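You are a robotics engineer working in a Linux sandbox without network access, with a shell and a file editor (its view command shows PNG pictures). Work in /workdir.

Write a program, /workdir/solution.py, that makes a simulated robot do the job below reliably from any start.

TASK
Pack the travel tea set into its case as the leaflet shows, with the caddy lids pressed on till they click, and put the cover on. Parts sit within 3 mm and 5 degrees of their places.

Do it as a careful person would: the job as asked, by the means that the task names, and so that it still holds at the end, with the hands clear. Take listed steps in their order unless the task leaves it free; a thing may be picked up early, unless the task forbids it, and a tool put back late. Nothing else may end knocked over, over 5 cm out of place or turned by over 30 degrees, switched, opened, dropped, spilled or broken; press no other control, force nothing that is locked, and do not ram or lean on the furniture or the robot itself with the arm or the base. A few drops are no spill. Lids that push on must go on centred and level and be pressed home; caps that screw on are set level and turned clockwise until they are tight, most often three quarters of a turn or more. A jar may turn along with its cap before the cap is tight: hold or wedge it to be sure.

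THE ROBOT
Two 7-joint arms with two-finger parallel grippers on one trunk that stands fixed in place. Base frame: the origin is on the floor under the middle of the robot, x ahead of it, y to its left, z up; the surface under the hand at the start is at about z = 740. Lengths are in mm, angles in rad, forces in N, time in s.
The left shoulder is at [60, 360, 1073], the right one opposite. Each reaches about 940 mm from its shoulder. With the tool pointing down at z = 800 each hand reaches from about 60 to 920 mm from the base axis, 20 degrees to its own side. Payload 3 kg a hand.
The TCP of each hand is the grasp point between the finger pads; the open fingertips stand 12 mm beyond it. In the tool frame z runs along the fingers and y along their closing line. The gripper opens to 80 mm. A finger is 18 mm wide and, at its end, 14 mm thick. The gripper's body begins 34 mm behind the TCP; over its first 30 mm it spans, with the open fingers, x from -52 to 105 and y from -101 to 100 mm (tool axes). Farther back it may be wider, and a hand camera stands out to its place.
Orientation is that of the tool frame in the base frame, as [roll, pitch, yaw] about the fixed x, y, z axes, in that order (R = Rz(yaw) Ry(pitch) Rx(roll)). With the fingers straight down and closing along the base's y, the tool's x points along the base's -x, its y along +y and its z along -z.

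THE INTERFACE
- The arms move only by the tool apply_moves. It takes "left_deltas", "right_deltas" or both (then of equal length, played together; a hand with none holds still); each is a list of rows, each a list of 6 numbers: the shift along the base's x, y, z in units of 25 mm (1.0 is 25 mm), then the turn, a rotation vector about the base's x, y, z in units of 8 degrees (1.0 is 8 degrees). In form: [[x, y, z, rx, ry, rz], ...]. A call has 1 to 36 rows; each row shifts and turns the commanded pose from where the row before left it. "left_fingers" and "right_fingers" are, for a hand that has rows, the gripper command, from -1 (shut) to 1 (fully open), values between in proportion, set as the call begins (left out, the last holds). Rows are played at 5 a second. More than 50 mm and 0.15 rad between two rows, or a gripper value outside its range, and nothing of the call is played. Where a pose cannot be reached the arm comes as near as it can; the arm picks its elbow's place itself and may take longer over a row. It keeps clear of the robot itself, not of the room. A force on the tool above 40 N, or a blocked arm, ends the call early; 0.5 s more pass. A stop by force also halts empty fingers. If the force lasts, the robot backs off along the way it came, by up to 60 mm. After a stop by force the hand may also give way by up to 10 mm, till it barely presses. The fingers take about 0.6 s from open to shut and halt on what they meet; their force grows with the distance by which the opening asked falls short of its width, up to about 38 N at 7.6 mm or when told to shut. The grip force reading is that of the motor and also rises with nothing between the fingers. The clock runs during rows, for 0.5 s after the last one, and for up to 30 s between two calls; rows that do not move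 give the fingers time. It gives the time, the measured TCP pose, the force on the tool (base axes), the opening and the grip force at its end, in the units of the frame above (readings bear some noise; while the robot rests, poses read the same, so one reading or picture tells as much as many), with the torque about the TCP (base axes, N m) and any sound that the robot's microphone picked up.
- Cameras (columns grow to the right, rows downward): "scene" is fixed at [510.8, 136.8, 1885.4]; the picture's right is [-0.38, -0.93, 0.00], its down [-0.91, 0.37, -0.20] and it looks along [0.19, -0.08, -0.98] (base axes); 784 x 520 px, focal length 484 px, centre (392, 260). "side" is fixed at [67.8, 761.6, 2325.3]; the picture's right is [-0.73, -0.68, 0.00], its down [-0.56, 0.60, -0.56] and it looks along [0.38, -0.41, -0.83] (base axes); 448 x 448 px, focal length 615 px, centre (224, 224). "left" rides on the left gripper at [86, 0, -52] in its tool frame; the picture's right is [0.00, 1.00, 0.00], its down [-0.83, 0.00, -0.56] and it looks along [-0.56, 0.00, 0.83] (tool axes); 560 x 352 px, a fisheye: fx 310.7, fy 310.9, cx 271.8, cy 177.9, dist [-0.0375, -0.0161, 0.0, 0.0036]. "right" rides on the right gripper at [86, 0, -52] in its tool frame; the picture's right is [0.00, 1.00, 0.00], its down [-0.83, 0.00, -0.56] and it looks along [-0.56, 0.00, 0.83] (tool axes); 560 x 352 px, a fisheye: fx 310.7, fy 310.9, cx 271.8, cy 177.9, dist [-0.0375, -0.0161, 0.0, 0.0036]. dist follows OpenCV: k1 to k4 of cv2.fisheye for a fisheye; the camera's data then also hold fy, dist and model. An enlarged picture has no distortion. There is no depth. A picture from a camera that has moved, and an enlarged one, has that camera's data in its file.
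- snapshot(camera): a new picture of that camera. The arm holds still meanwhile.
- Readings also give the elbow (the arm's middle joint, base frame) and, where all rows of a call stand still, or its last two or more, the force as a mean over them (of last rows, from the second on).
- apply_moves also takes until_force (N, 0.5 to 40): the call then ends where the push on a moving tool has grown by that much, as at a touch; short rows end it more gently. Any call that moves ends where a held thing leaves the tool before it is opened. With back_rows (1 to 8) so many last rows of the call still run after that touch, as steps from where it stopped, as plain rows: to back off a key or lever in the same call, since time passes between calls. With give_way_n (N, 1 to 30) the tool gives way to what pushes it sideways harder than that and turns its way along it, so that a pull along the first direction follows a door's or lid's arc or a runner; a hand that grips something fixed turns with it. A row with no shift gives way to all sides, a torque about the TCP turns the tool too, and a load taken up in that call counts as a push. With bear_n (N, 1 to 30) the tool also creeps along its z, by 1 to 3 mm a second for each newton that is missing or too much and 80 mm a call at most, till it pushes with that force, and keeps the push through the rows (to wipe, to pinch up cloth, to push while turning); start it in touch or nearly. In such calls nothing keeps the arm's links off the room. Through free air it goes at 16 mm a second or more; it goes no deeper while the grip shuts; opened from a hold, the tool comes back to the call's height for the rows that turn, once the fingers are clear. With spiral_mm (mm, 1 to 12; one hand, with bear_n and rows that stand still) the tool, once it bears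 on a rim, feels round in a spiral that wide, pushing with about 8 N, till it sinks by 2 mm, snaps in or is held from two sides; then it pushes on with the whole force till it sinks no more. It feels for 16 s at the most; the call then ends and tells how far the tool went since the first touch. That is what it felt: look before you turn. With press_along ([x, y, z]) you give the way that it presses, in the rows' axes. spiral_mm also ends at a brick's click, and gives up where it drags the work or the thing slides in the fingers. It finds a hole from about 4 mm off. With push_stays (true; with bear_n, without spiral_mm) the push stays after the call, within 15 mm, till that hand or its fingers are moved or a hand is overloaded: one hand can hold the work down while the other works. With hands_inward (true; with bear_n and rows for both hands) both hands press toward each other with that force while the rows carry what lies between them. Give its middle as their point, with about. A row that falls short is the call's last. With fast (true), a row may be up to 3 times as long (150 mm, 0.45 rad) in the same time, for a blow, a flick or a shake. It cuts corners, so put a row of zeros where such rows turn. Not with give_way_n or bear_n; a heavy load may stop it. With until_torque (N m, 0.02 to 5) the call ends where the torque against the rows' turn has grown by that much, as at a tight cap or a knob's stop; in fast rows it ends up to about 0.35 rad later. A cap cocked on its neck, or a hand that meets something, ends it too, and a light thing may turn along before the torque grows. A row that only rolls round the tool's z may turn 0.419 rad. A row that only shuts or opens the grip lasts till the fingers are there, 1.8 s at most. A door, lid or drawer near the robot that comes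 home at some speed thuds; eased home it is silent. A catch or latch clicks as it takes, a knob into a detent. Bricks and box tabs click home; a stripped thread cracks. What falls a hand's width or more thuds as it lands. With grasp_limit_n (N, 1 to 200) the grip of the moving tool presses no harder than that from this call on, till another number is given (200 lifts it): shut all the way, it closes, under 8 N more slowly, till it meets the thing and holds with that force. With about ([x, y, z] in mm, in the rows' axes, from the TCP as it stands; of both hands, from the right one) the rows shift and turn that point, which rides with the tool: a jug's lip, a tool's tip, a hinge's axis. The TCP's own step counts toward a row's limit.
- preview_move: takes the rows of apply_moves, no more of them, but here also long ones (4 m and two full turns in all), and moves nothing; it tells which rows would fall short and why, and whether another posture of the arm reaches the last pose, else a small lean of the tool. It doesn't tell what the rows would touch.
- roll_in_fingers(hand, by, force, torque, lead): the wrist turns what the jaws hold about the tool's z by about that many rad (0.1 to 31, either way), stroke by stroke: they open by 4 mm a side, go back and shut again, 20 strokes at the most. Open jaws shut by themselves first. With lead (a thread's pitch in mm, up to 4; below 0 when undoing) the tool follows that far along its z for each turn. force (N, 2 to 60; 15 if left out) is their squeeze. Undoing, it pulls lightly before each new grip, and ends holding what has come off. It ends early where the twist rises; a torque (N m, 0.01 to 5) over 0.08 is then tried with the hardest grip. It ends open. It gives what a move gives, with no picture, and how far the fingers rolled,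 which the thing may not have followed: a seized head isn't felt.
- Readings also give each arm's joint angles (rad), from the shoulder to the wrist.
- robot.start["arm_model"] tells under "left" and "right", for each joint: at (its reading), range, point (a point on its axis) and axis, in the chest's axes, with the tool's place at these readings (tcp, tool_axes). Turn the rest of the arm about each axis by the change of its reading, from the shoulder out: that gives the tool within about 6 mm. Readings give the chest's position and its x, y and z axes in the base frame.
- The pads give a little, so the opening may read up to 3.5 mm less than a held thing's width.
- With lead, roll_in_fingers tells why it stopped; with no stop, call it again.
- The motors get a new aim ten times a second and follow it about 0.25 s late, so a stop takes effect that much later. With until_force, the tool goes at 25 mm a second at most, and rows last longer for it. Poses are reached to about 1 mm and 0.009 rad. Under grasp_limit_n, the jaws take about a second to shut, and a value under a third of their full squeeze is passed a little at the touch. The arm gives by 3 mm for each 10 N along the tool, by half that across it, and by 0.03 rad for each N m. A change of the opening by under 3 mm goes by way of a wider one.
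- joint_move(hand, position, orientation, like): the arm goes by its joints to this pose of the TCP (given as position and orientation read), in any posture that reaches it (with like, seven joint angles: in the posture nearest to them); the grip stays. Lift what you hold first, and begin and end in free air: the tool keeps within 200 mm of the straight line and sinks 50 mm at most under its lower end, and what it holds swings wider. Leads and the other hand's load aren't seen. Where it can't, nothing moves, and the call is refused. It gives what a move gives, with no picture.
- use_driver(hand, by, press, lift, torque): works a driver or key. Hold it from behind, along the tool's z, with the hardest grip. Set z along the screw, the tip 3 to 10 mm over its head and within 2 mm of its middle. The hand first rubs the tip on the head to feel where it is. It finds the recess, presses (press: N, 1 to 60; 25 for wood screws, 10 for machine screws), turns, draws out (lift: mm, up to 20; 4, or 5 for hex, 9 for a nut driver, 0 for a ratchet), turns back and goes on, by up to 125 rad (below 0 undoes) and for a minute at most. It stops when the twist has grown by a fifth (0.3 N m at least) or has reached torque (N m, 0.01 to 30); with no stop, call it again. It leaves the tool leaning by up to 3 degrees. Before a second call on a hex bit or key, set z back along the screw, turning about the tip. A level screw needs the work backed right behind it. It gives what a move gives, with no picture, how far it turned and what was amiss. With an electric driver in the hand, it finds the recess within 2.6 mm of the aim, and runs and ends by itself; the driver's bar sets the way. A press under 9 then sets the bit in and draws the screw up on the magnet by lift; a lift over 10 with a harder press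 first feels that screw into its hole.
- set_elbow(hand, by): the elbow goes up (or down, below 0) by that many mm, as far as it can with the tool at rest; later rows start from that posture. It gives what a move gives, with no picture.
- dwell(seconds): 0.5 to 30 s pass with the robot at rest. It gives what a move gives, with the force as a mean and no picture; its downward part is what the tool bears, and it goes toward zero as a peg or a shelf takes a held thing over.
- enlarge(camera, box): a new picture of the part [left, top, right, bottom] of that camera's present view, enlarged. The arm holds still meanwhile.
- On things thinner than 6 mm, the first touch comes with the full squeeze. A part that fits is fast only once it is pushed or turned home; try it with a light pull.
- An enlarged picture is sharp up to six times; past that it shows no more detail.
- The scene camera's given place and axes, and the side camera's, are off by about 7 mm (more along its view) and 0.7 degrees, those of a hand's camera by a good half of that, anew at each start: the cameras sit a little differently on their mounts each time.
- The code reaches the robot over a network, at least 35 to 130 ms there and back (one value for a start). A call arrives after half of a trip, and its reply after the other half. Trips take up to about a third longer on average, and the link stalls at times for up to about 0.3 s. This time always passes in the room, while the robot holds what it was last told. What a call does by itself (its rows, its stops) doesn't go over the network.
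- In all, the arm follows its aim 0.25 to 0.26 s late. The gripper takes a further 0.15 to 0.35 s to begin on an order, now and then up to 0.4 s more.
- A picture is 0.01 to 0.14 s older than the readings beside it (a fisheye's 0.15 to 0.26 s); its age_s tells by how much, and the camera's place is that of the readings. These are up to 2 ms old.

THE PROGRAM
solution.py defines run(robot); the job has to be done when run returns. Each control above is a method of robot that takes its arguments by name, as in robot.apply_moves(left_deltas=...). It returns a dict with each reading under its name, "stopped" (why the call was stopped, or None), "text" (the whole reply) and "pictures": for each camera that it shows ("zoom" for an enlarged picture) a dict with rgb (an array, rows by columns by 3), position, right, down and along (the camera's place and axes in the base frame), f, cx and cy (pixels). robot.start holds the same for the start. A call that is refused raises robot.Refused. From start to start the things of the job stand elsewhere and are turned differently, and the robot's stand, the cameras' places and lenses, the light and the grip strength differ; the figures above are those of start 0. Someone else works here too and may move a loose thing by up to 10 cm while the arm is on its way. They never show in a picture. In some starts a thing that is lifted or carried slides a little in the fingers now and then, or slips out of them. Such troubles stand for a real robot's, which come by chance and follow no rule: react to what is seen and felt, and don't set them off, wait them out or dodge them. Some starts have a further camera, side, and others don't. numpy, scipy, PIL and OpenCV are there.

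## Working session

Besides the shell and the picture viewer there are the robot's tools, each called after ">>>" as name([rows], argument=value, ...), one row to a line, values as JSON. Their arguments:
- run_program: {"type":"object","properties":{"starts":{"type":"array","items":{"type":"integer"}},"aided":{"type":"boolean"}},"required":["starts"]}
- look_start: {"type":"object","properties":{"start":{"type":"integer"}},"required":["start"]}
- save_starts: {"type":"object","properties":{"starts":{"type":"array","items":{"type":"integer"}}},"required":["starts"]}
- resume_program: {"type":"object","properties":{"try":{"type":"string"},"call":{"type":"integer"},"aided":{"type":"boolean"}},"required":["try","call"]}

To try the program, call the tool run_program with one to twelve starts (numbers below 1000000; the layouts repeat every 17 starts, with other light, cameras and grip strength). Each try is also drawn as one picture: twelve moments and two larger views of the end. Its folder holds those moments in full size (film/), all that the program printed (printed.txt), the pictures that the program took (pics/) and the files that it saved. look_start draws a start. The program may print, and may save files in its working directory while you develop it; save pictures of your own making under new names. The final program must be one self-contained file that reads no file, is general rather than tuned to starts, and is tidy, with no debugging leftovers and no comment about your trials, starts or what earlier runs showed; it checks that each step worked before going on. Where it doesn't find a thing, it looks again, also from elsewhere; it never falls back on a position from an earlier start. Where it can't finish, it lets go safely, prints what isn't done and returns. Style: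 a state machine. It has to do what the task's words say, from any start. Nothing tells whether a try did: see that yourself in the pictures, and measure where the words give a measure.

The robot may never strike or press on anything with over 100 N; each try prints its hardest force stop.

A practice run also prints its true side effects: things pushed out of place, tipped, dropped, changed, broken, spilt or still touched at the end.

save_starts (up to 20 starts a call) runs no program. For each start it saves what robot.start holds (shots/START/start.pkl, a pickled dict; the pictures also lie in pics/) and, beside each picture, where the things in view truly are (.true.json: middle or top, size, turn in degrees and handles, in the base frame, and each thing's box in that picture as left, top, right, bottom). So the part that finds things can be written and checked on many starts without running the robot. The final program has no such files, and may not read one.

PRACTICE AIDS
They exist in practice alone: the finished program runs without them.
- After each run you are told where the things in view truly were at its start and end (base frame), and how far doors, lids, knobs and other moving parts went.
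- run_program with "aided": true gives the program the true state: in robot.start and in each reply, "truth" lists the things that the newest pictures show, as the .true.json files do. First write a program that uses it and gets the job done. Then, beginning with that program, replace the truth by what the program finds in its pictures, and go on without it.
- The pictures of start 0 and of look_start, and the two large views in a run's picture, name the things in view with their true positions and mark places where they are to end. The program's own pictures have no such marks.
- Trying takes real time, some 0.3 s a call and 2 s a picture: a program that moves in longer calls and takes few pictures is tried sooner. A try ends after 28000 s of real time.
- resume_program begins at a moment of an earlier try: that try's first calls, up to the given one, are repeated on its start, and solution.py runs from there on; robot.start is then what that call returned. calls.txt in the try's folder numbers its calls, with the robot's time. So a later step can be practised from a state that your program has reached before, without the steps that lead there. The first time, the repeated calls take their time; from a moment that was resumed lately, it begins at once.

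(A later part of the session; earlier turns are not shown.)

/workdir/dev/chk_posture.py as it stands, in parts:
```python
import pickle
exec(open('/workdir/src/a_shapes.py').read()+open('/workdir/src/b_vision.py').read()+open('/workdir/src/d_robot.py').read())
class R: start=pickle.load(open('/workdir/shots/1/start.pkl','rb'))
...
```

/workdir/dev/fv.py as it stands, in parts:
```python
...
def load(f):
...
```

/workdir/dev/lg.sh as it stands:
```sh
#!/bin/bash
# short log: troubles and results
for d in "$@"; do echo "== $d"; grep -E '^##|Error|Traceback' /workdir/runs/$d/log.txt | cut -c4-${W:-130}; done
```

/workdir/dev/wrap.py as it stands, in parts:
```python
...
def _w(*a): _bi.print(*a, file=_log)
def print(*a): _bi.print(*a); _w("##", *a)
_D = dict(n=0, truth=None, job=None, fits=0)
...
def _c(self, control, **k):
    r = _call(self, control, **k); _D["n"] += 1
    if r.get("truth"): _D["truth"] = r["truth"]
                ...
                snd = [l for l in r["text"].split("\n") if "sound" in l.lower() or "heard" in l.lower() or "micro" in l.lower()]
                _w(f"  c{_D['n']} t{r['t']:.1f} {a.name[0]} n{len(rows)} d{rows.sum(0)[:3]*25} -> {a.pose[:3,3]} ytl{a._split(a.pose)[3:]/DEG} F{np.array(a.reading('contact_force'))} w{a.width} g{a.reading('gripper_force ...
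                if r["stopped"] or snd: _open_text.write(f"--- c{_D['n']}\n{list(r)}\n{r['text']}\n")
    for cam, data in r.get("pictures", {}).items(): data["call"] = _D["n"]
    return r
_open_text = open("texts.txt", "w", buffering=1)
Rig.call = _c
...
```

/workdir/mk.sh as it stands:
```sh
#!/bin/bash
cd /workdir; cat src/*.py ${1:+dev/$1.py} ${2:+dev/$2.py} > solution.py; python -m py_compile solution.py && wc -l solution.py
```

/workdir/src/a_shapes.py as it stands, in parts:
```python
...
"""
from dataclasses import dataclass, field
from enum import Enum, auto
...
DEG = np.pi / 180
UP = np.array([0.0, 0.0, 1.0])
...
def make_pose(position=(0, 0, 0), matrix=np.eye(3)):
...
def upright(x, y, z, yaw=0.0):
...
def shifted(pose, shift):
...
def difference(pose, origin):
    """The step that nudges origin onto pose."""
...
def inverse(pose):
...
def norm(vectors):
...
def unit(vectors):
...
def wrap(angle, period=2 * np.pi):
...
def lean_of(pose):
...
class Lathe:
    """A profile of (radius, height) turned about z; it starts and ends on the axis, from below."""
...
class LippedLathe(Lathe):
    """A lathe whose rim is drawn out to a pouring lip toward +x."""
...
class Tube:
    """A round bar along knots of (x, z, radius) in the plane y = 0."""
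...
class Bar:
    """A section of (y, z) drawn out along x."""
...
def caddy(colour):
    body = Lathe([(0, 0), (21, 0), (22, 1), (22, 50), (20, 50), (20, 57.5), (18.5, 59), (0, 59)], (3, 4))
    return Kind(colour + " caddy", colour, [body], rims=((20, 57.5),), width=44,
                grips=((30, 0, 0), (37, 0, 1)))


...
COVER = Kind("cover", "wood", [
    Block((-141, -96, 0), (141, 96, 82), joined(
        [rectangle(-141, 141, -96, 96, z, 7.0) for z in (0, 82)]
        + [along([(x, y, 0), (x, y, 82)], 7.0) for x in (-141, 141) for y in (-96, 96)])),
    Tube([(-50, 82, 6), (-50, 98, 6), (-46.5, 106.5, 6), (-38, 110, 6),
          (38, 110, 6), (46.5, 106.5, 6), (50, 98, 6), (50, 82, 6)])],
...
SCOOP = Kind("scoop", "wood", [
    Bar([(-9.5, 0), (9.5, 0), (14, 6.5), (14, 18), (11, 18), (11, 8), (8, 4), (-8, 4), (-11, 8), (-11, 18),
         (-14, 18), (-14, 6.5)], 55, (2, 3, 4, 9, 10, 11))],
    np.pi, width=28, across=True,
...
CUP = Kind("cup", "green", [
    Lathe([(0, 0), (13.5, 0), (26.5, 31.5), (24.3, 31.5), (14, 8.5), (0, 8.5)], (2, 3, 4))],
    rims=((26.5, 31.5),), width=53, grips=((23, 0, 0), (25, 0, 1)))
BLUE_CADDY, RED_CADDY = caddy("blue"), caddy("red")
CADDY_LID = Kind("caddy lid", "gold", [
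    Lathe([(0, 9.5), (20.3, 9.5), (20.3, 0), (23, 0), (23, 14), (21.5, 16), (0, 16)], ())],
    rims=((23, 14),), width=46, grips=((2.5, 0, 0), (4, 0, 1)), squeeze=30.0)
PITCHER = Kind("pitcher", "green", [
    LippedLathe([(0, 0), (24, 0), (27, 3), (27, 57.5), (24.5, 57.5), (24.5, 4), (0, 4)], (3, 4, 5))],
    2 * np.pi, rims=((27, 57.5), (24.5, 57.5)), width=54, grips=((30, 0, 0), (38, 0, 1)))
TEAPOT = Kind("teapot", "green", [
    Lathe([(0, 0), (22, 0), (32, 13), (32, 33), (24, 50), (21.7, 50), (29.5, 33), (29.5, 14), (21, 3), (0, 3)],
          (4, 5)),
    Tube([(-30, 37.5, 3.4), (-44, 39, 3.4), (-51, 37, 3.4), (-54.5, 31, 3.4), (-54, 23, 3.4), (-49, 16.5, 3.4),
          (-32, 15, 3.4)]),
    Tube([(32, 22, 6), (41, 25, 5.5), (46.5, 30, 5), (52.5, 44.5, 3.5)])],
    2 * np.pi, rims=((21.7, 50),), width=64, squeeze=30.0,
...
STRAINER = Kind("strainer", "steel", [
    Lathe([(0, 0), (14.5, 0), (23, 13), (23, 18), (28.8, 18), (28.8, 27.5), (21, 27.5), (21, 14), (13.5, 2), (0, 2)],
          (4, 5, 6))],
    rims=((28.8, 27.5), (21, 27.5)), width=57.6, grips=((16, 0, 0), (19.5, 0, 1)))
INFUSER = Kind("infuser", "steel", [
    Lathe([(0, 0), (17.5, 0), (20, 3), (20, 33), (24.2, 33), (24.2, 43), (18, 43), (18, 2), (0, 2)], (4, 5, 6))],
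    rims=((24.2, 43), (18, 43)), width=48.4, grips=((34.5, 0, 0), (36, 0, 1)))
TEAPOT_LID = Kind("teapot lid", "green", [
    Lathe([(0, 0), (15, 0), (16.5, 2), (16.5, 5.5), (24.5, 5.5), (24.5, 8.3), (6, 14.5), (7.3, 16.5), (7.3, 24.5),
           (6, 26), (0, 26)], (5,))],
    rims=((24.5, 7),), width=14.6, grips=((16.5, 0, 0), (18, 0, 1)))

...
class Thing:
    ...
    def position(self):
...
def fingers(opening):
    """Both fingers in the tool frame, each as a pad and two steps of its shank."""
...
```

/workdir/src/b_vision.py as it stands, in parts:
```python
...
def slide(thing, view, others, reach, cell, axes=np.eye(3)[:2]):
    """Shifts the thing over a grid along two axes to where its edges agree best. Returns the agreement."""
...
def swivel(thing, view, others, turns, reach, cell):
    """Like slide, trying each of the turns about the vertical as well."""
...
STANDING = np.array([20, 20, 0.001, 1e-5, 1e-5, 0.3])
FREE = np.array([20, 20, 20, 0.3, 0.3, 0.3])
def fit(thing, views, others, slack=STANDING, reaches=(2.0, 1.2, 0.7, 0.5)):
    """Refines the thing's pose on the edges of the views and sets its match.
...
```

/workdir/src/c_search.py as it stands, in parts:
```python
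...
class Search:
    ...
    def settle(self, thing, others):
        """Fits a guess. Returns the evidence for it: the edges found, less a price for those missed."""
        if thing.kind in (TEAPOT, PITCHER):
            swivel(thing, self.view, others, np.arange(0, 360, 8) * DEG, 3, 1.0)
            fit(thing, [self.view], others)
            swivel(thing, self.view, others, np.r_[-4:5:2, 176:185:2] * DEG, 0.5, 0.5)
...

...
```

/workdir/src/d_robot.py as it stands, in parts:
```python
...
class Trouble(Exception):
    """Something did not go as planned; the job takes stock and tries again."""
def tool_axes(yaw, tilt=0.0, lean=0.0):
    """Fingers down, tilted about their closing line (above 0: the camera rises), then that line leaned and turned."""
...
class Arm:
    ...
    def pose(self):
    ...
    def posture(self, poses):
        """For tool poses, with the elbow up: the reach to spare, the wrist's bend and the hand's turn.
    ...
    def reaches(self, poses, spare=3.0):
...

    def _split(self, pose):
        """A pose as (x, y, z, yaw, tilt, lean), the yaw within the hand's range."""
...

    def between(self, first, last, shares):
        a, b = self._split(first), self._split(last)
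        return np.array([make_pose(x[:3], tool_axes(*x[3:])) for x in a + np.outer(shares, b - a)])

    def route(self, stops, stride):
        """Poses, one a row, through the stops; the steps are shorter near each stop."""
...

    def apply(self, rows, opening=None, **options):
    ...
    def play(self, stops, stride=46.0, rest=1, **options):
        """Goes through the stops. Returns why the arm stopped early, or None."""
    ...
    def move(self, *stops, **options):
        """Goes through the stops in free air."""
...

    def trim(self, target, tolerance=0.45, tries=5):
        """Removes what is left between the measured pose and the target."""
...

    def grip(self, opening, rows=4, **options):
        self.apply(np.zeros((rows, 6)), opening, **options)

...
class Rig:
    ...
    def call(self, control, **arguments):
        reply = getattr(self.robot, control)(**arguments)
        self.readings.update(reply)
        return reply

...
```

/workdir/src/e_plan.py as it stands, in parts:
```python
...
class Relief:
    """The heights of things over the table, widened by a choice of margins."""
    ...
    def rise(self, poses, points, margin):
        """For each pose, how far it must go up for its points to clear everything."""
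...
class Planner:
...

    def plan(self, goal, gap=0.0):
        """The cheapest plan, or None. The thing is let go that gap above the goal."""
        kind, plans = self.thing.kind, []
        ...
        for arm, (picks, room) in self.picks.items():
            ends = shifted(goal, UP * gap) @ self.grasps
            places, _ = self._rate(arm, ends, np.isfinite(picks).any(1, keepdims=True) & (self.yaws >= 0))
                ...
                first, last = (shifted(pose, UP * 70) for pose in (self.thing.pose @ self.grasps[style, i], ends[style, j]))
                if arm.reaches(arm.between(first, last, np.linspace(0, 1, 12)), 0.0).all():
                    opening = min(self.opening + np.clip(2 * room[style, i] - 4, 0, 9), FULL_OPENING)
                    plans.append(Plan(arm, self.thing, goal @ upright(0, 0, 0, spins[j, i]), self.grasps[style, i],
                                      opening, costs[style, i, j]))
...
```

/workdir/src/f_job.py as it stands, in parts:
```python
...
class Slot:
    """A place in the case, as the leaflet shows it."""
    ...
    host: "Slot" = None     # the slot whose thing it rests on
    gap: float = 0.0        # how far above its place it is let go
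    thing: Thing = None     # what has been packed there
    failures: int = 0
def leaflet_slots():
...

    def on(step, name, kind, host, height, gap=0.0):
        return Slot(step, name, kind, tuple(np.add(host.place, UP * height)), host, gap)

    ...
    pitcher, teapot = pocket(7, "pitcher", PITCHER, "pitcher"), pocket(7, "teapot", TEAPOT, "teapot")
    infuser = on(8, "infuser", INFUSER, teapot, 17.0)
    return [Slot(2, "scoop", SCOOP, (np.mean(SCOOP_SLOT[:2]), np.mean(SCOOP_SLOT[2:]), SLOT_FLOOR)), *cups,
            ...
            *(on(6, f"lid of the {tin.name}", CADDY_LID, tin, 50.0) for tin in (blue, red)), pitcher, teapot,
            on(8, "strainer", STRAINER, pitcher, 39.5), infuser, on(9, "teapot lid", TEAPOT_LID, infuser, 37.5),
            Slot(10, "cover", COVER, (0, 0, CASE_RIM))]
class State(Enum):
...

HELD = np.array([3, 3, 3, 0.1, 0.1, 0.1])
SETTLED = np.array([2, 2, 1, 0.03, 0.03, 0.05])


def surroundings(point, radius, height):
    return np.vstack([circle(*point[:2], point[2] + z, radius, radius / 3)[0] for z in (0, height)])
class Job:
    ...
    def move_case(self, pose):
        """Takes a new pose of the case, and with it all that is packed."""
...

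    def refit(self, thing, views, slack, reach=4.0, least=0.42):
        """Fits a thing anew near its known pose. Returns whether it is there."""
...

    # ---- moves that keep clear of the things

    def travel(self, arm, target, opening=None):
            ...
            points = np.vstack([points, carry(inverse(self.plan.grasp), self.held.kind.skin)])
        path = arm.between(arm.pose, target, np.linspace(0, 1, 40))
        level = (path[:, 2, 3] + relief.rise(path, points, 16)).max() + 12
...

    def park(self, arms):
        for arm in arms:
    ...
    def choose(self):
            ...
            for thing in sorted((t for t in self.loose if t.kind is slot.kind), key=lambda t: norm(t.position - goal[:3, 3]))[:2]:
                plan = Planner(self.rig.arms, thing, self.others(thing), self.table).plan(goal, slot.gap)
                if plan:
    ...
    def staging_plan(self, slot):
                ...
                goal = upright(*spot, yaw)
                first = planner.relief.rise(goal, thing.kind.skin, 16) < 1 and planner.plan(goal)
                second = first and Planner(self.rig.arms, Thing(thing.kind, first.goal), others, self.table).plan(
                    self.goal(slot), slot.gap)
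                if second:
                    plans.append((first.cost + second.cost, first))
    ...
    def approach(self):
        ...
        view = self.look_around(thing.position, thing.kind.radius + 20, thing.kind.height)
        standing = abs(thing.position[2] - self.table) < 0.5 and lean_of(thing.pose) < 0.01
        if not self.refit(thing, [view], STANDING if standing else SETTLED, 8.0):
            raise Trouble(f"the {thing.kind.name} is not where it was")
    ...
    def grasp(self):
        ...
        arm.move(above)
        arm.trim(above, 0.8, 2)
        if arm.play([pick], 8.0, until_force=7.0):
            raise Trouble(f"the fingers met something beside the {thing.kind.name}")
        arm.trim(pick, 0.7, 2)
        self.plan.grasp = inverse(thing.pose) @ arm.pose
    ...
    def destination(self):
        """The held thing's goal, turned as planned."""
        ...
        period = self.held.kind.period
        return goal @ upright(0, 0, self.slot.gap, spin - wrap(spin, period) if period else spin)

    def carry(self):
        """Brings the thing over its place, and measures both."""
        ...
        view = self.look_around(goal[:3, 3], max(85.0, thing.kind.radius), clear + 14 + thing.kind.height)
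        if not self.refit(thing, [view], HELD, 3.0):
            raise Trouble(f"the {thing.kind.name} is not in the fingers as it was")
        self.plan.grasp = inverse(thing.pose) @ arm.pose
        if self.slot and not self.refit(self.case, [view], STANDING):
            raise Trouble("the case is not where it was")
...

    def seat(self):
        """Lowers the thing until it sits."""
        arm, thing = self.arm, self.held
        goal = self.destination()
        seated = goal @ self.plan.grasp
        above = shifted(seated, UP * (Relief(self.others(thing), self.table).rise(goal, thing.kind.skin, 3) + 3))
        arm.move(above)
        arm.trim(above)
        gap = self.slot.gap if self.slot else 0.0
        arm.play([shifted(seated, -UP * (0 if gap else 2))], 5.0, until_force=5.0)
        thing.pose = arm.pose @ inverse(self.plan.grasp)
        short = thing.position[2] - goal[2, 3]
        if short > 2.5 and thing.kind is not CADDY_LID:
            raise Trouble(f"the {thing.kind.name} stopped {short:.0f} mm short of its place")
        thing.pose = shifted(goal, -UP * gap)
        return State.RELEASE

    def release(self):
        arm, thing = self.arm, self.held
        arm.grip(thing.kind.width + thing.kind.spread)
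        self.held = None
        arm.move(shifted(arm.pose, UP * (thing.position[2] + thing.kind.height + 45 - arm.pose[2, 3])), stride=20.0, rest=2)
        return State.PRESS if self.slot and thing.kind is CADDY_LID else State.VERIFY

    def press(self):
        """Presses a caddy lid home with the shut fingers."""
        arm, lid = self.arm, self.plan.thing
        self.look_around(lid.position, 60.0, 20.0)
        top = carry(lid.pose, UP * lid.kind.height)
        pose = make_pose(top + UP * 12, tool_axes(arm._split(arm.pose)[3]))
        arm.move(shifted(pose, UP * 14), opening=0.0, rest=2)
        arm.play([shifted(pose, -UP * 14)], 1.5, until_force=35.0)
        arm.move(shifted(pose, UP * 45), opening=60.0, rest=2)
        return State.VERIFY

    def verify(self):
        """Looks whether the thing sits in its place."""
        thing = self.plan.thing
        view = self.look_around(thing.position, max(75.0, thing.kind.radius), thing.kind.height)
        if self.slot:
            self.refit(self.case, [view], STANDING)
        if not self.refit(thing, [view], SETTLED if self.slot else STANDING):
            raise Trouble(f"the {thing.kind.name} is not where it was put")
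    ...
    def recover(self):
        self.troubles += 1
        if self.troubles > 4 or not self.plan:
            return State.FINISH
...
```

```bash
cd /workdir; grep -A32 -m1 'APPROACH lid' runs/009_start2/log.txt | cut -c1-200
```

```text
APPROACH lid of the blue caddy
  c229 t372.1 r n12 d[-179.7  -85.8  -61. ] -> [ 644.5 -241.2  797.8] ytl[37.3  8.1 -0.3] F[ 0.3 -1.2 -0.3] w57.8 g0.1 {'right_fingers': 0.44999999999999996}  
  f052_approach_caddy_lid c230 ok=False m0.48 at[ 644.  -243.   738.6] yaw0.00 lean0.0 moved[0. 0. 0.] [0. 0. 0.]
## approach: the caddy lid is not where it was
RECOVER lid of the blue caddy
  c231 t374.0 r n5 d[ 0.  0. 50.] -> [ 644.7 -242.2  848.9] ytl[37.3  8.1 -0.3] F[ 0.7 -0.4 -0.2] w57.8 g0.1 {'right_fingers': 0.44999999999999996}  
SURVEY lid of the blue caddy
  c232 t376.9 r n12 d[-234.5 -187.8  184.1] -> [ 411.4 -429.8 1032.9] ytl[ 0.3 -0.1  0.2] F[ 0.6 -0.5  0.3] w57.8 g0.1   
  teapot [ 940.3 -233.4  738.6] -76 m0.81; cover [911.  264.  738.6] 91 m0.72; pitcher [ 808.2 -341.1  738.6] -95 m0.80; strainer [ 825.6 -442.5  738.6] 0 m0.92; infuser [ 906.2 -393.2  738.6] 0 m0.82
CHOOSE lid of the blue caddy
  plan right caddy lid at[ 644.5 -243.   738.6] to[ 724.5 -158.   804.6] cost2.6 grasp[ 0.3  0.3 15.6] open58.0 cpu1.3
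APPROACH lid of the blue caddy
  c241 t390.4 r n13 d[ 233.4  187.1 -235.3] -> [ 643.9 -243.3  794.3] ytl[37.2  8.  -0.2] F[-0.6  0.4 -0.2] w57.8 g0.0 {'right_fingers': 0.44999999999999996}  
  f053_approach_caddy_lid c242 ok=False m0.60 at[ 644.5 -243.   738.6] yaw-0.00 lean0.0 moved[0. 0. 0.] [0. 0. 0.]
## approach: the caddy lid is not where it was
RECOVER lid of the blue caddy
FINISH lid of the blue caddy
```

```bash
cd /workdir; grep -l snap runs/009*/log.txt; f=$(grep -l snap runs/009*/log.txt|head -1); grep -B18 -A6 -m1 'snap' $f | cut -c1-200; grep -i -m2 heard $(dirname $f)/texts.txt | cut -c1-400;  grep -B22 -m1 -i '^heard' $(dirname $f)/texts.txt | head -3| cut -c1-900
```

```text
runs/009_start0/log.txt
  c212 t392.7 r n6 d[0. 0. 0.] -> [ 661.5 -264.9  754.5] ytl[37.7  7.9 -0.3] F[ 0.8 -0.6 -0.2] w45.0 g29.9 {'grasp_limit_n': 30.0, 'right_fingers': -1.0}  
CARRY lid of the blue caddy
  c213 t395.9 r n12 d[ 75.6 107.3  90.8] -> [ 737.2 -158.9  846.1] ytl[43.7  8.3  0.4] F[0.  0.6 0.3] w45.0 g29.6   
  f049_carry_caddy_lid c214 ok=True m0.81 at[ 733.6 -162.5  834.3] yaw6.10 lean1.1 moved[-2.6 -2.8  3.3] [ 0.4  0.7 -0. ]
  f050_carry_case c214 ok=True m0.92 at[787.1 -55.8 739.3] yaw-91.16 lean0.0 moved[-0.4 -0.3  0. ] [ 0. -0. -0.]
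SEAT lid of the blue caddy
  c215 t397.4 r n2 d[  2.    3.9 -15.1] -> [ 738.6 -154.3  830.9] ytl[44.3  7.9 -0.5] F[-0.6  0.1 -0.4] w45.0 g30.0   
  c216 t398.4 r n2 d[ 0.6 -0.7  0.1] -> [ 738.6 -154.4  830.8] ytl[43.6  7.9 -0.5] F[-0.1  0.8  0.2] w45.0 g29.9   
  c217 t399.4 r n2 d[ 0.6 -0.6  0.2] -> [ 739.5 -154.6  831.5] ytl[44.2  7.9 -0.5] F[0.2 0.7 0.7] w45.0 g29.8   
  c218 t400.4 r n2 d[-0.3 -0.4 -0.5] -> [ 740.3 -155.   830.9] ytl[44.3  7.9 -0.5] F[-0.1  0.   0.5] w45.0 g29.8   
  c219 t401.3 r n2 d[-1.1 -0.   0.1] -> [ 738.5 -155.5  830.5] ytl[43.7  7.7 -0.9] F[ 0.1 -0.9 -0.9] w45.0 g29.6   
  c220 t402.5 r n2 d[0.7 0.5 0.5] -> [ 738.8 -154.6  830.9] ytl[44.3  7.9 -0.4] F[-0.7  0.6  0.8] w45.0 g30.2   
  c221 t403.8 r n6 d[  0.4  -0.4 -15.7] -> [ 739.3 -155.3  827.4] ytl[44.1  7.9 -0.4] F[-1.2 -0.1 -0.1] w45.0 g29.8 {'until_force': 5.0} stopped in row 4 (right hand): the force on the tool changed by
RELEASE lid of the blue caddy
  c222 t406.1 r n4 d[0. 0. 0.] -> [ 739.5 -155.3  827.5] ytl[43.7  7.9 -0.4] F[ 0.2 -0.6 -0.9] w49.3 g0.1 {'right_fingers': 0.2250000000000001}  
  c223 t407.7 r n5 d[ 0.   0.  36.8] -> [ 739.4 -155.6  865.1] ytl[43.7  7.9 -0.4] F[0.4 0.1 0.5] w49.3 g0.1   
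PRESS lid of the blue caddy
  c225 t409.1 r n4 d[ -3.6  -3.2 -19.8] -> [ 735.8 -158.9  844.3] ytl[43.8  0.1 -0.2] F[-0.2 -1.  -0.3] w9.9 g0.1 {'right_fingers': -1.0}  
  c226 t414.7 r n25 d[ -0.    0.1 -27. ] -> [ 736.5 -157.7  834.6] ytl[43.7 -0.1 -0.3] F[-7.8 -3.  28.3] w0.1 g29.0 {'until_force': 35.0}  ['heard: snap']
  c227 t416.1 r n4 d[-0.7 -1.1 41.7] -> [ 733.3 -160.5  859.1] ytl[43.7  0.   0.2] F[0.  0.2 0. ] w59.7 g0.1 {'right_fingers': 0.5}  
## press: the right arm did not get where it was sent: None
RECOVER lid of the blue caddy
  c228 t417.7 r n5 d[ 0.  0. 50.] -> [ 734.8 -158.8  908.7] ytl[43.7  0.   0.2] F[ 0.  -0.3  0.4] w57.5 g0.1 {'right_fingers': 0.44999999999999996}  
SURVEY lid of the blue caddy
  c229 t421.1 r n14 d[-324.8 -271.3  124.4] -> [ 411.  -432.3 1035. ] ytl[0.3 0.  0.1] F[1.2 0.2 0.6] w57.5 g0.0   
['stopped', 'text', 't', 'left_position', 'left_orientation', 'left_contact_force', 'left_ft_torque', 'left_width', 'left_gripper_force', 'left_joint angles', 'left_elbow', 'right_position', 'right_orientation', 'right_contact_force', 'right_ft_torque', 'right_width', 'right_gripper_force', 'right_joint angles', 'right_elbow', "right joints allow a turn about the tool's z of", 'chest position', 'c
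heard: snap
--- c226
['stopped', 'text', 't', 'left_position', 'left_orientation', 'left_contact_force', 'left_ft_torque', 'left_width', 'left_gripper_force', 'left_joint angles', 'left_elbow', 'right_position', 'right_orientation', 'right_contact_force', 'right_ft_torque', 'right_width', 'right_gripper_force', 'right_joint angles', 'right_elbow', "right joints allow a turn about the tool's z of", 'chest position', 'chest axes', 'heard', 'pictures']
t: 414.7
```

```bash
cd /workdir; grep -i -h -m3 'allow a turn' runs/009_start2/texts.txt | tail -1 | cut -c1-300; sed -n 3,32p runs/009_start2/texts.txt | cut -c1-260
```

```text
['stopped', 'text', 't', 'left_position', 'left_orientation', 'left_contact_force', 'left_ft_torque', 'left_width', 'left_gripper_force', 'left_joint angles', 'left_elbow', 'right_position', 'right_orientation', 'right_contact_force', 'right_ft_torque', 'right_width', 'right_gripper_force', 'right_j
t: 112.6
left_position: [413.2, 428.8, 1032.1]
left_orientation: [3.14, 0.007, -3.136]
left_contact_force: [-0.9, -0.2, -0.8]
left_ft_torque: [0.0, 0.03, 0.05]
left_width: 79.9
left_gripper_force: 0.1
left_joint angles: [-0.499, -0.569, 0.305, 2.709, 0.195, 0.983, -0.346]
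left_elbow: [-19.8, 288.9, 1380.7]
right_position: [766.3, -36.5, 795.8]
right_orientation: [-3.135, -0.002, -1.546]
right_contact_force: [0.6, 0.4, -0.4]
right_ft_torque: [-0.01, -0.03, 0.01]
right_width: 27.3
right_gripper_force: 17.0
right_joint angles: [0.143, 1.183, 0.51, 1.009, -0.548, 1.061, -0.956]
right_elbow: [371.3, -274.3, 1127.4]
right joints allow a turn about the tool's z of: [3.316, -2.793]
chest position: [0.2, -0.0, 1073.0]
chest axes: [[1.0, 0.0, 0.0], [0.0, 1.0, 0.0], [0.0, 0.0, 1.0]]
stopped in row 4 (right hand): the force on the tool changed by as much as was asked; the commanded pose now lies on the row's line, as far along as the tool got
--- c60
['stopped', 'text', 't', 'left_position', 'left_orientation', 'left_contact_force', 'left_ft_torque', 'left_width', 'left_gripper_force', 'left_joint angles', 'left_elbow', 'right_position', 'right_orientation', 'right_contact_force', 'right_ft_torque', 'right
t: 122.0
left_position: [413.2, 428.8, 1032.1]
left_orientation: [3.14, 0.007, -3.136]
left_contact_force: [-1.0, -0.1, 0.0]
left_ft_torque: [0.01, 0.01, 0.02]
left_width: 79.9
left_gripper_force: 0.1
```

```bash
cd /workdir; python - <<'E'
import re
p='src/a_shapes.py'; s=open(p).read()
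s=s.replace("from dataclasses import dataclass, field","from dataclasses import dataclass")
s=s.replace("""Lathe([(0, 0), (21, 0), (22, 1), (22, 50), (20, 50), (20, 57.5), (18.5, 59), (0, 59)], (3, 4))""",
"""Lathe([(0, 0), (20, 0), (22, 2), (22, 50), (20, 50), (20, 57.3), (18.4, 59), (0, 59)], (4,))""")
s=s.replace("rims=((20, 57.5),), width=44","rims=((20, 57.3),), width=44")
s=s.replace("""    Bar([(-9.5, 0), (9.5, 0), (14, 6.5), (14, 18), (11, 18), (11, 8), (8, 4), (-8, 4), (-11, 8), (-11, 18),
         (-14, 18), (-14, 6.5)], 55, (2, 3, 4, 9, 10, 11))],""",
"""    Bar([(-8.7, 0), (8.7, 0), (14, 5.4), (14, 17.8), (11, 17.8), (11, 7.7), (7.3, 3.4), (-7.3, 3.4), (-11, 7.7),
         (-11, 17.8), (-14, 17.8), (-14, 5.4)], 55, (2, 3, 4, 9, 10, 11))],""")
s=s.replace("""    Lathe([(0, 0), (13.5, 0), (26.5, 31.5), (24.3, 31.5), (14, 8.5), (0, 8.5)], (2, 3, 4))],
    rims=((26.5, 31.5),)""","""    Lathe([(0, 0), (12.1, 0), (13.3, 1), (26.3, 30.9), (25.7, 32), (24.3, 32), (23.9, 31.1), (13.9, 9.3), (0, 9.3)],
          (7,))],
    rims=((26.3, 31.5),)""")
s=s.replace("""(23, 0), (23, 14), (21.5, 16), (0, 16)], ())],
    rims=((23, 14),)""","""(23, 0), (23, 12.2), (21.5, 14.4), (0, 14.4)], (5,))],
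    rims=((23, 12.2),)""")
s=s.replace("""    LippedLathe([(0, 0), (24, 0), (27, 3), (27, 57.5), (24.5, 57.5), (24.5, 4), (0, 4)], (3, 4, 5))],
    2 * np.pi, rims=((27, 57.5), (24.5, 57.5))""","""    LippedLathe([(0, 0), (24, 0), (27, 2.8), (27, 57.1), (26.3, 58), (24.5, 58), (24, 57.1), (24, 5.2), (0, 5.2)],
                (7,))],
    2 * np.pi, rims=((27, 57.5), (24.3, 57.5))""")
s=s.replace("""    Lathe([(0, 0), (22, 0), (32, 13), (32, 33), (24, 50), (21.7, 50), (29.5, 33), (29.5, 14), (21, 3), (0, 3)],
          (4, 5)),
    Tube([(-30, 37.5, 3.4), (-44, 39, 3.4), (-51, 37, 3.4), (-54.5, 31, 3.4), (-54, 23, 3.4), (-49, 16.5, 3.4),
          (-32, 15, 3.4)]),
    Tube([(32, 22, 6), (41, 25, 5.5), (46.5, 30, 5), (52.5, 44.5, 3.5)])],""",
"""    Lathe([(0, 0), (22.6, 0), (32, 13.2), (32, 33.2), (24.4, 49.5), (21.6, 50), (29.5, 33), (29.5, 14), (21, 3),
           (0, 3)], (5,)),
    Tube([(-30, 36.1, 3.3), (-44, 39.1, 3.3), (-51, 37.3, 3.3), (-54.3, 31, 3.3), (-53.8, 23, 3.3), (-49.1, 16.5, 3.3),
          (-32, 14.4, 3.3)]),
    Tube([(32, 21, 6.2), (42, 25.4, 6), (45.4, 28.6, 5.6), (53, 44.5, 3.7)])],""")
s=s.replace("""    Lathe([(0, 0), (14.5, 0), (23, 13), (23, 18), (28.8, 18), (28.8, 27.5), (21, 27.5), (21, 14), (13.5, 2), (0, 2)],
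          (4, 5, 6))],
    rims=((28.8, 27.5), (21, 27.5))""","""    Lathe([(0, 0), (14.5, 0), (23, 13), (23, 17.6), (28.7, 17.6), (28.7, 26.6), (21, 26.6), (21, 14), (13.4, 2.4),
           (0, 2.4)], (4, 5, 6, 8))],
    rims=((28.7, 26.6), (21, 26.6))""")
s=s.replace("""    Lathe([(0, 0), (17.5, 0), (20, 3), (20, 33), (24.2, 33), (24.2, 43), (18, 43), (18, 2), (0, 2)], (4, 5, 6))],
    rims=((24.2, 43), (18, 43)), width=48.4, grips=((34.5, 0, 0), (36, 0, 1)))""",
"""    Lathe([(0, 0), (16.5, 0), (20, 5), (20, 34.3), (24.1, 34.3), (24.1, 43.3), (17.8, 43.3), (17.8, 2), (0, 2)],
          (4, 5, 6))],
    rims=((24.1, 43.3), (17.8, 43.3)), width=48.2, grips=((35.5, 0, 0), (37, 0, 1)))""")
s=s.replace("""    Lathe([(0, 0), (15, 0), (16.5, 2), (16.5, 5.5), (24.5, 5.5), (24.5, 8.3), (6, 14.5), (7.3, 16.5), (7.3, 24.5),
           (6, 26), (0, 26)], (5,))],
    rims=((24.5, 7),), width=14.6,""","""    Lathe([(0, 0), (15, 0), (16.5, 2), (16.5, 6), (24.3, 6), (24.3, 8.8), (6, 14.5), (7, 17), (7, 24.4), (5.8, 25.6),
           (0, 25.6)], ())],
    rims=((24.3, 7.5),), width=14,""")
open(p,'w').write(s)
E
python - <<'E'
import json,glob
j=json.load(open(glob.glob('/workdir/shots/0/pics/*scene.true.json')[0]))
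j=j if isinstance(j,list) else j['things']
for t in j:
    if 'cup' not in t['name'] or t is j[-1]: print({k:v for k,v in t.items() if k!='box'})
E
python dev/t2.py 0 2 4 2>&1 | cut -c1-330
```

```text
{'name': 'tea case', 'centre': [787.0, -55.0, 758.0], 'size': [282.0, 192.0, 36.0], 'yaw': -91.0, 'tilt': 0, 'foot_top_z': [740.0, 776.0]}
{'name': 'small teapot', 'centre': [946.0, -303.0, 765.0], 'size': [116.0, 63.0, 50.0], 'yaw': -47.0, 'tilt': 0, 'foot_top_z': [740.0, 790.0]}
{'name': 'tall infuser', 'centre': [937.0, -440.0, 761.0], 'size': [47.0, 47.0, 43.0], 'yaw': -89.0, 'tilt': 0, 'foot_top_z': [740.0, 783.0]}
{'name': 'small teapot lid', 'centre': [812.0, -280.0, 753.0], 'size': [49.0, 49.0, 26.0], 'yaw': -81.0, 'tilt': 0, 'foot_top_z': [740.0, 766.0]}
{'name': 'tea pitcher', 'centre': [818.0, -369.0, 769.0], 'size': [53.0, 53.0, 58.0], 'yaw': -96.0, 'tilt': 0, 'foot_top_z': [740.0, 798.0]}
{'name': 'shallow strainer', 'centre': [794.0, -505.0, 753.0], 'size': [56.0, 56.0, 27.0], 'yaw': -85.0, 'tilt': 0, 'foot_top_z': [740.0, 767.0]}
{'name': 'red tea caddy', 'centre': [637.0, -174.0, 769.0], 'size': [44.0, 44.0, 59.0], 'yaw': -100.0, 'tilt': 0, 'foot_top_z': [740.0, 799.0]}
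{'name': 'blue tea caddy', 'centre': [736.0, -296.0, 769.0], 'size': [44.0, 44.0, 59.0], 'yaw': -114.0, 'tilt': 0, 'foot_top_z': [740.0, 799.0]}
{'name': 'tea scoop', 'centre': [682.0, -457.0, 749.0], 'size': [110.0, 28.0, 18.0], 'yaw': 1.0, 'tilt': 0, 'foot_top_z': [740.0, 758.0]}
{'name': 'case cover', 'centre': [925.0, 250.0, 799.0], 'size': [282.0, 192.0, 118.0], 'yaw': -90.0, 'tilt': 0, 'foot_top_z': [740.0, 858.0], 'handles': [[925.0, 250.0, 850.0]]}
0 13.0s MISSING [] | teapot e0.6 y0 m0.80; cover e1.0 y-0 m0.69; pitcher e0.6 y0 m0.87; caddy lid [ 658.4 -343.5] m0.63; caddy lid [ 659.3 -265.8] m0.61
2 11.3s MISSING [] | cover e4.4 y-1 m0.70; pitcher e2.9 y-0 m0.82; teapot e3.0 y177 m0.74; caddy lid [ 641.  -371.1] m0.75; caddy lid [ 641.3 -239.5] m0.56
4 11.8s MISSING [] | teapot e1.0 y1 m0.79; cover e0.5 y0 m0.64; pitcher e0.9 y-0 m0.84; caddy lid [ 632.7 -373.1] m0.68; caddy lid [ 632.9 -293. ] m0.63
```

```bash
cd /workdir; python - <<'E'
p='src/d_robot.py'; s=open(p).read()
s=s.replace("self._split(","self.split(").replace("def _split(","def split(")
s=s.replace('''    def route(self, stops, stride):''','''    def drawn_in(self, pose, radius):
        outward = (pose[:3, 3] - self.shoulder) * (1, 1, 0)
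        return shifted(pose, -unit(outward) * max(norm(outward) - radius, 0))

    def way(self, first, last):
        """The stops from first to last and the poses on the way; the hand is drawn in if it cannot turn far out."""
        for radius in (2000, 780, 740, 700, 660, 620):
            stops = [first, self.drawn_in(first, radius), self.drawn_in(last, radius), last]
            poses = np.vstack([self.between(a, b, np.linspace(0, 1, 30)) for a, b in zip(stops, stops[1:])])
            spare = self.posture(poses)[0]
            if spare.min() > min(spare[0], spare[-1], 10) - 1:
                break
        return stops, poses

    def route(self, stops, stride):''')
s=s.replace('''            change = self.split(stop) - self.split(poses[-1])
            count =''','''            change = self.split(stop) - self.split(poses[-1])
            if len(poses) > 1 and not change.round(2).any():
                continue
            count =''')
a=s.index("    def trim("); b=s.index("    def grip(")
s=s[:a]+'''    def trim(self, target, point=np.zeros(3), tolerance=0.5, turn=0.9 * DEG, tries=4):
        """Brings a point of the tool's frame to where the target has it. A turn smaller than the given one is left."""
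        for _ in range(tries):
            miss = carry(target, point) - carry(self.pose, point)
            if norm(difference(target, self.pose)[3:]) > turn:
                self.move(target)
            elif norm(miss * (1, 1, 0.6)) > tolerance:
                self.move(shifted(self.pose, miss))
            else:
                return

'''+s[b:]
s=s.replace('''        self.readings.update(reply)
''','''        self.readings.update({"heard": None, **reply})
''')
open(p,'w').write(s)

p='src/e_plan.py'; s=open(p).read()
s=s.replace("arm.reaches(arm.between(first, last, np.linspace(0, 1, 12)), 0.0).all()","arm.reaches(arm.way(first, last)[1], 0.0).all()")
s=s.replace("[:300]","[:40]")
s=s.replace('''    def plan(self, goal, gap=0.0):
        """The cheapest plan, or None. The thing is let go that gap above the goal."""''','''    def plan(self, goal):
        """The cheapest plan, or None."""''').replace("shifted(goal, UP * gap) @ self.grasps","goal @ self.grasps")
open(p,'w').write(s)

p='src/f_job.py'; s=open(p).read()
s=s.replace("arm._split","arm.split")
s=s.replace("    gap: float = 0.0        # how far above its place it is let go\n","")
s=s.replace('''host, height, gap=0.0):
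        return Slot(step, name, kind, tuple(np.add(host.place, UP * height)), host, gap)''','''host, height):
        return Slot(step, name, kind, tuple(np.add(host.place, UP * height)), host)''')
s=s.replace(".plan(goal, slot.gap)",".plan(goal)").replace(".plan(\n                    self.goal(slot), slot.gap)",".plan(\n                    self.goal(slot))")
s=s.replace("upright(0, 0, self.slot.gap, spin","upright(0, 0, 0, spin")
s=s.replace('"infuser", INFUSER, teapot, 17.0','"infuser", INFUSER, teapot, 15.7').replace("pitcher, 39.5","pitcher, 40.4").replace("infuser, 37.5","infuser, 37.3")
a=s.index("    def refit("); b=s.index("    # ---- moves that keep")
s=s[:a]+'''    def refit(self, thing, views, reach=4.0, free=False, least=0.45):
        """Fits a thing anew near its known pose. Returns whether it is there.

        It keeps its height and its lean, unless it is free and the pictures are clearly against them.
        """
        others, trials = self.others(thing), []
        for slack, search, price in ((STANDING, 0, 0.0), (STANDING, reach, 0.01), (FREE, reach, 0.05))[:2 + free]:
            trial = Thing(thing.kind, thing.pose)
            if search:
                slide(trial, views[0], others, search, max(0.5, search / 8))
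            fit(trial, views, others, slack, (3.0, 2.0, 1.2, 0.7, 0.5)[slack is STANDING:])
            trials.append((trial.match - price, trial))
        best = max(trials, key=lambda pair: pair[0])[1]
        if best.match < least:
            return False
        if thing is self.case:
            self.move_case(best.pose)
        thing.pose, thing.match = best.pose, best.match
        return True

'''+s[b:]
a=s.index("        path = arm.between(arm.pose, target"); b=s.index("    def park(")
s=s[:a]+'''        stops, path = arm.way(arm.pose, target)
        level = (path[:, 2, 3] + relief.rise(path, points, 16)).max() + 12
        stops = [shifted(stop, UP * max(level - stop[2, 3], 0)) for stop in stops]
        arm.move(*stops, target, opening=opening, stride=46.0 if self.held is None else 32.0, rest=2)

'''+s[b:]
s=s.replace('''        standing = abs(thing.position[2] - self.table) < 0.5 and lean_of(thing.pose) < 0.01
        if not self.refit(thing, [view], STANDING if standing else SETTLED, 8.0):''','''        if thing.kind in (TEAPOT, PITCHER):
            swivel(thing, view, self.others(thing), np.r_[-12:13:3, 168:193:3] * DEG, 5, 1.0)
        if not self.refit(thing, [view], 8.0):''')
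s=s.replace("        arm.trim(above, 0.8, 2)\n","        arm.trim(above, tolerance=0.8, tries=2)\n").replace("arm.trim(pick, 0.7, 2)","arm.trim(pick, tolerance=0.8, tries=2)")
s=s.replace("self.refit(thing, [view], HELD, 3.0)","self.refit(thing, [view], 3.0, free=True)").replace("self.refit(self.case, [view], STANDING)","self.refit(self.case, [view])")
s=s.replace("self.refit(thing, [view], SETTLED if self.slot else STANDING)","self.refit(thing, [view], free=True)")
s=s.replace('''HELD = np.array([3, 3, 3, 0.1, 0.1, 0.1])
SETTLED = np.array([2, 2, 1, 0.03, 0.03, 0.05])


''','')
a=s.index("    def seat("); b=s.index("    def release(")
s=s[:a]+'''    def seat(self):
        """Lowers the thing until it sits; on a rim, it feels for the opening."""
        arm, thing = self.arm, self.held
        goal = self.destination()
        seated, foot = goal @ self.plan.grasp, inverse(self.plan.grasp)[:3, 3]
        above = shifted(seated, UP * (Relief(self.others(thing), self.table).rise(goal, thing.kind.skin, 3) + 3))
        arm.move(above)
        arm.trim(above, foot, turn=(0.3 if thing.kind is COVER else 0.9) * DEG)
        arm.play([shifted(arm.pose, UP * (seated[2, 3] - arm.pose[2, 3] - 2.5))], 5.0, until_force=6.0)
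        allowed = 6.5 if thing.kind is CADDY_LID else 2.2

        def short():
            return carry(arm.pose, foot)[2] - goal[2, 3]

        if short() > allowed and self.slot:
            arm.apply(np.zeros((2, 6)), bear_n=9.0, spiral_mm=3.0, press_along=[0, 0, -1])
        print(self.slot and self.slot.name, "short", round(short(), 1))
        if short() > allowed:
            raise Trouble(f"the {thing.kind.name} stopped {short():.0f} mm short of its place")
        thing.pose = goal
        return State.RELEASE

'''+s[b:]
a=s.index("    def press("); b=s.index("    def verify(")
s=s[:a]+'''    def press(self):
        """Presses a caddy lid home with the shut fingers."""
        arm, lid = self.arm, self.plan.thing
        home = make_pose(carry(lid.pose, UP * (lid.kind.height + 12)), tool_axes(arm.split(arm.pose)[3]))
        arm.move(shifted(home, UP * 14), opening=0.0, rest=3)
        arm.trim(shifted(home, UP * 14), np.array([0, 0, 12.0]), 0.7)
        arm.play([shifted(arm.pose, -UP * 29)], 2.0, until_force=36.0)
        clicked, left = self.rig.readings["heard"], arm.pose[2, 3] - home[2, 3]
        print("press", clicked, round(left, 1))
        arm.move(shifted(home, UP * 45), opening=60.0, rest=2)
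        if not clicked and left > 2.0:
            raise Trouble("the caddy lid did not click")
        return State.VERIFY

'''+s[b:]
s=s.replace("if self.troubles > 4","if self.troubles > 6")
open(p,'w').write(s)

p='dev/wrap.py'; s=open(p).read()
s=s.replace("a._split","a.split")
s=s.replace('''def print(*a): _bi.print(*a); _w("##", *a)''','''def print(*a): _w("##", *a)''')
s=s.replace('''(r["stopped"] or "")[:60].replace("stopped in ", "STOP ")''','''(r["stopped"] or "").replace("stopped in ", "STOP ")[:70]''')
s=s.replace('''if r["stopped"] or snd: _open_text.write(f"--- c{_D['n']}\\n{list(r)}\\n{r['text']}\\n")''','''if r["stopped"] or snd or "bear_n" in k: _open_text.write(f"--- c{_D['n']}\\n" + "\\n".join(l for l in r["text"].split("\\n") if not l.startswith(("left", "right", "chest", "t:"))) + "\\n")''')
open(p,'w').write(s)
E
./mk.sh wrap; grep -n gap src/f_job.py
```

```text
1510 solution.py
```

>>> run_program(starts=[0,2])

```text
start 0: the program ran to its end; ended at 616 s after 295 calls; force stops 0; side effects: none; picture: runs/011_start0/film.png
truly, at the start (base frame, mm): tea case middle [787.0, -55.0, 758.0], turned -91.0 degrees; small teapot middle [946.0, -303.0, 765.0], turned -47.0 degrees; tall infuser middle [937.0, -440.0, 761.0], turned -89.0 degrees; small teapot lid middle [812.0, -280.0, 753.0], turned -81.0 degrees; tea pitcher middle [818.0, -369.0, 769.0], turned -96.0 degrees; shallow strainer middle [794.0, -505.0, 753.0], turned -85.0 degrees; tasting cup middle [675.0, 156.0, 756.0], turned -106.0 degrees; tasting cup middle [667.0, 232.0, 756.0], turned -91.0 degrees; tasting cup middle [637.0, 335.0, 756.0], turned -119.0 degrees; tasting cup middle [771.0, 141.0, 756.0], turned -77.0 degrees; tasting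 cup middle [748.0, 249.0, 756.0], turned -73.0 degrees; tasting cup middle [757.0, 343.0, 756.0], turned -92.0 degrees; red tea caddy middle [637.0, -174.0, 769.0], turned -100.0 degrees; blue tea caddy middle [736.0, -296.0, 769.0], turned -114.0 degrees; tea scoop middle [682.0, -457.0, 749.0], turned 1.0 degrees; case cover middle [925.0, 250.0, 799.0], turned -90.0 degrees
truly, at the end (base frame, mm): tea case middle [787.0, -55.0, 758.0], turned -91.0 degrees; small teapot middle [946.0, -303.0, 765.0], turned -47.0 degrees; tall infuser middle [937.0, -440.0, 761.0], turned -89.0 degrees; small teapot lid middle [812.0, -280.0, 753.0], turned -81.0 degrees; tea pitcher middle [837.0, -90.0, 787.0], turned -91.0 degrees; shallow strainer middle [794.0, -505.0, 753.0], turned -85.0 degrees; tasting cup middle [733.0, 43.0, 774.0], turned -115.0 degrees; tasting cup middle [732.0, -22.0, 774.0], turned -108.0 degrees; tasting cup middle [731.0, -23.0, 783.0], turned 180.0 degrees; tasting cup middle [731.0, -88.0, 783.0], turned -117.0 degrees; tasting cup middle [730.0, -88.0, 774.0], turned -150.0 degrees; tasting cup middle [733.0, 44.0, 783.0], turned -116.0 degrees; red tea caddy middle [834.0, -159.0, 787.0], turned -25.0 degrees; blue tea caddy middle [735.0, -158.0, 787.0], turned -100.0 degrees; tea scoop middle [783.0, -26.0, 778.0], turned 89.0 degrees; case cover middle [925.0, 250.0, 799.0], turned -90.0 degrees

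start 2: the program ran to its end; ended at 565 s after 333 calls; force stops 0; side effects: none; picture: runs/011_start2/film.png
truly, at the start (base frame, mm): tea case middle [770.0, -52.0, 758.0], turned -88.0 degrees; small teapot middle [939.0, -234.0, 765.0], turned -77.0 degrees; tall infuser middle [904.0, -394.0, 761.0], turned -112.0 degrees; small teapot lid middle [827.0, -248.0, 753.0], turned -79.0 degrees; tea pitcher middle [806.0, -341.0, 769.0], turned -95.0 degrees; shallow strainer middle [823.0, -443.0, 753.0], turned -78.0 degrees; tasting cup middle [640.0, 170.0, 756.0], turned -96.0 degrees; tasting cup middle [677.0, 242.0, 756.0], turned -93.0 degrees; tasting cup middle [675.0, 338.0, 756.0], turned -105.0 degrees; tasting cup middle [761.0, 174.0, 756.0], turned -80.0 degrees; tasting cup middle [765.0, 255.0, 756.0], turned -89.0 degrees; tasting cup middle [753.0, 327.0, 756.0], turned -93.0 degrees; red tea caddy middle [717.0, -264.0, 769.0], turned -105.0 degrees; blue tea caddy middle [717.0, -356.0, 769.0], turned -93.0 degrees; tea scoop middle [705.0, -460.0, 749.0], turned 23.0 degrees; case cover middle [912.0, 264.0, 799.0], turned -89.0 degrees
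truly, at the end (base frame, mm): tea case middle [770.0, -53.0, 758.0], turned -89.0 degrees; small teapot middle [939.0, -234.0, 765.0], turned -77.0 degrees; tall infuser middle [904.0, -394.0, 761.0], turned -112.0 degrees; small teapot lid middle [827.0, -248.0, 753.0], turned -79.0 degrees; tea pitcher middle [821.0, -84.0, 787.0], turned -86.0 degrees; shallow strainer middle [823.0, -443.0, 753.0], turned -78.0 degrees; tasting cup middle [711.0, 45.0, 774.0], turned -101.0 degrees; tasting cup middle [714.0, -23.0, 774.0], turned -69.0 degrees; tasting cup middle [715.0, -23.0, 783.0], turned -141.0 degrees; tasting cup middle [716.0, -88.0, 774.0], turned -49.0 degrees; tasting cup middle [716.0, -87.0, 783.0], turned -133.0 degrees; tasting cup middle [711.0, 46.0, 783.0], turned -121.0 degrees; red tea caddy middle [822.0, -154.0, 787.0], turned -92.0 degrees; blue tea caddy middle [724.0, -157.0, 787.0], turned -80.0 degrees; tea scoop middle [763.0, -22.0, 778.0], turned 91.0 degrees; case cover middle [912.0, 264.0, 799.0], turned -89.0 degrees
```

```bash
cd /workdir; W=170 dev/lg.sh 011_start0 011_start2 | paste -sd'|' | sed 's/|lower/;lower/g' | cut -c1-4000; tail -12 runs/011_start0/log.txt | cut -c1-250
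```

```text
== 011_start0|scoop short 0.8|scoop [0.2 0.6 0. ] 0.0 -179.8 0.74;lower cup 1 short -0.3;lower cup 1 [0.4 0.6 0. ] 0.0 82.6 0.82;lower cup 2 short -0.1;lower cup 2 [ 0.7 -0.1  0. ] 0.0 75.0 0.82;lower cup 3 short -0.5;lower cup 3 [-0.1 -0.3  0. ] 0.0 14.9 0.8|upper cup 1 short -0.3|upper cup 1 [ 0.1 -0.1  0. ] 0.0 67.6 0.77|upper cup 2 short 0.2|upper cup 2 [ 1.7 -0.7  0. ] 0.0 29.9 0.86|upper cup 3 short -0.1|upper cup 3 [0.2 0.9 0. ] 0.0 52.6 0.86|blue caddy short 0.1|blue caddy [-0.2  0.6 -0. ] 0.0 104.9 0.88|red caddy short -0.1|red caddy [-0.4  0.1  0. ] 0.0 165.0 0.83|lid of the blue caddy short -0.3|press None 0.6|lid of the blue caddy [ 0.3  0.1 -0. ] 0.0 97.5 0.78|lid of the red caddy short -0.0|press None 0.7|lid of the red caddy [-0.8 -1.4 -0.5] 1.7 150.0 0.82|approach: the pitcher is not where it was|pitcher short -0.3|pitcher [-0.7  1.2  0. ] 0.0 -1.2 0.87|choose: no way to take the teapot|choose: no way to take the teapot|choose: no way to take the teapot|choose: no way to take the teapot|choose: no way to take the teapot|choose: no way to take the teapot|== 011_start2|scoop short -1.5|scoop [-0.3  1.2  0. ] 0.0 179.9 0.75;lower cup 1 short -0.2;lower cup 1 [-2.1 -0.7  1.6] 0.4 82.7 0.77|approach: the cup is not where it was|approach: the cup is not where it was|approach: the cup is not where it was|approach: the cup is not where it was|approach: the cup is not where it was;lower cup 2 short 0.9;lower cup 2 [ 1.9 -0.9  2.3] 0.7 112.5 0.79;lower cup 3 short -0.4;lower cup 3 [ 0.1  0.  -0. ] 0.0 120.1 0.72|upper cup 1 short 0.8|upper cup 1 [-2.7 -1.2  1.6] 0.3 60.0 0.87|upper cup 2 short 1.8|upper cup 2 [-0.1  1.4  1.9] 0.6 52.5 0.83|upper cup 3 short 0.2|upper cup 3 [-2.5  0.4  1.6] 0.2 44.8 0.85|approach: the blue caddy is not where it was|blue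 caddy short -0.2|blue caddy [ 0.5  1.4 -0.7] 0.9 104.9 0.85|red caddy short -0.9|red caddy [-1.   0.4  0. ] 0.0 97.7 0.86|lid of the blue caddy short -0.4|press None 1.5|lid of the blue caddy [-0.3  2.5 -0.6] 0.9 90.1 0.75|lid of the red caddy short -1.2|press None 1.5|lid of the red caddy [-0.8 -0.9 -0.9] 1.6 157.3 0.85|pitcher short -0.6|pitcher [-1.4  0.3 -0.5] 0.2 1.7 0.87|choose: no way to take the teapot
  strainer [ 793.9 -505.2  739.7] -0 m0.88; teapot [ 946.4 -303.2  739.7] -47 m0.76; cover [925.2 249.6 739.7] 90 m0.67; infuser [ 936.9 -439.6  739.7] -0 m0.80; teapot lid [ 812.4 -279.9  739.7] 0 m0.79
CHOOSE pitcher
## choose: no way to take the teapot
RECOVER pitcher
  c287 t613.7 r n5 d[ 0.  0. 50.] -> [ 410.7 -429.5 1083.1] ytl[-0.2 -0.1  0.1] F[0.3 0.  0.3] w67.6 g0.2 {'right_fingers': 0.7}  
SURVEY pitcher
  c288 t614.9 r n3 d[ -0.7  -0.6 -50. ] -> [ 410.9 -429.7 1033.9] ytl[-0.2 -0.  -0. ] F[-0.1  0.1  0. ] w67.6 g0.1   
  strainer [ 793.9 -505.2  739.7] -0 m0.88; teapot [ 946.4 -303.2  739.7] -47 m0.76; cover [925.2 249.7 739.7] 90 m0.65; infuser [ 936.9 -439.6  739.7] -0 m0.79; teapot lid [ 812.4 -279.9  739.7] 0 m0.79
CHOOSE pitcher
## choose: no way to take the teapot
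RECOVER pitcher
FINISH pitcher
```

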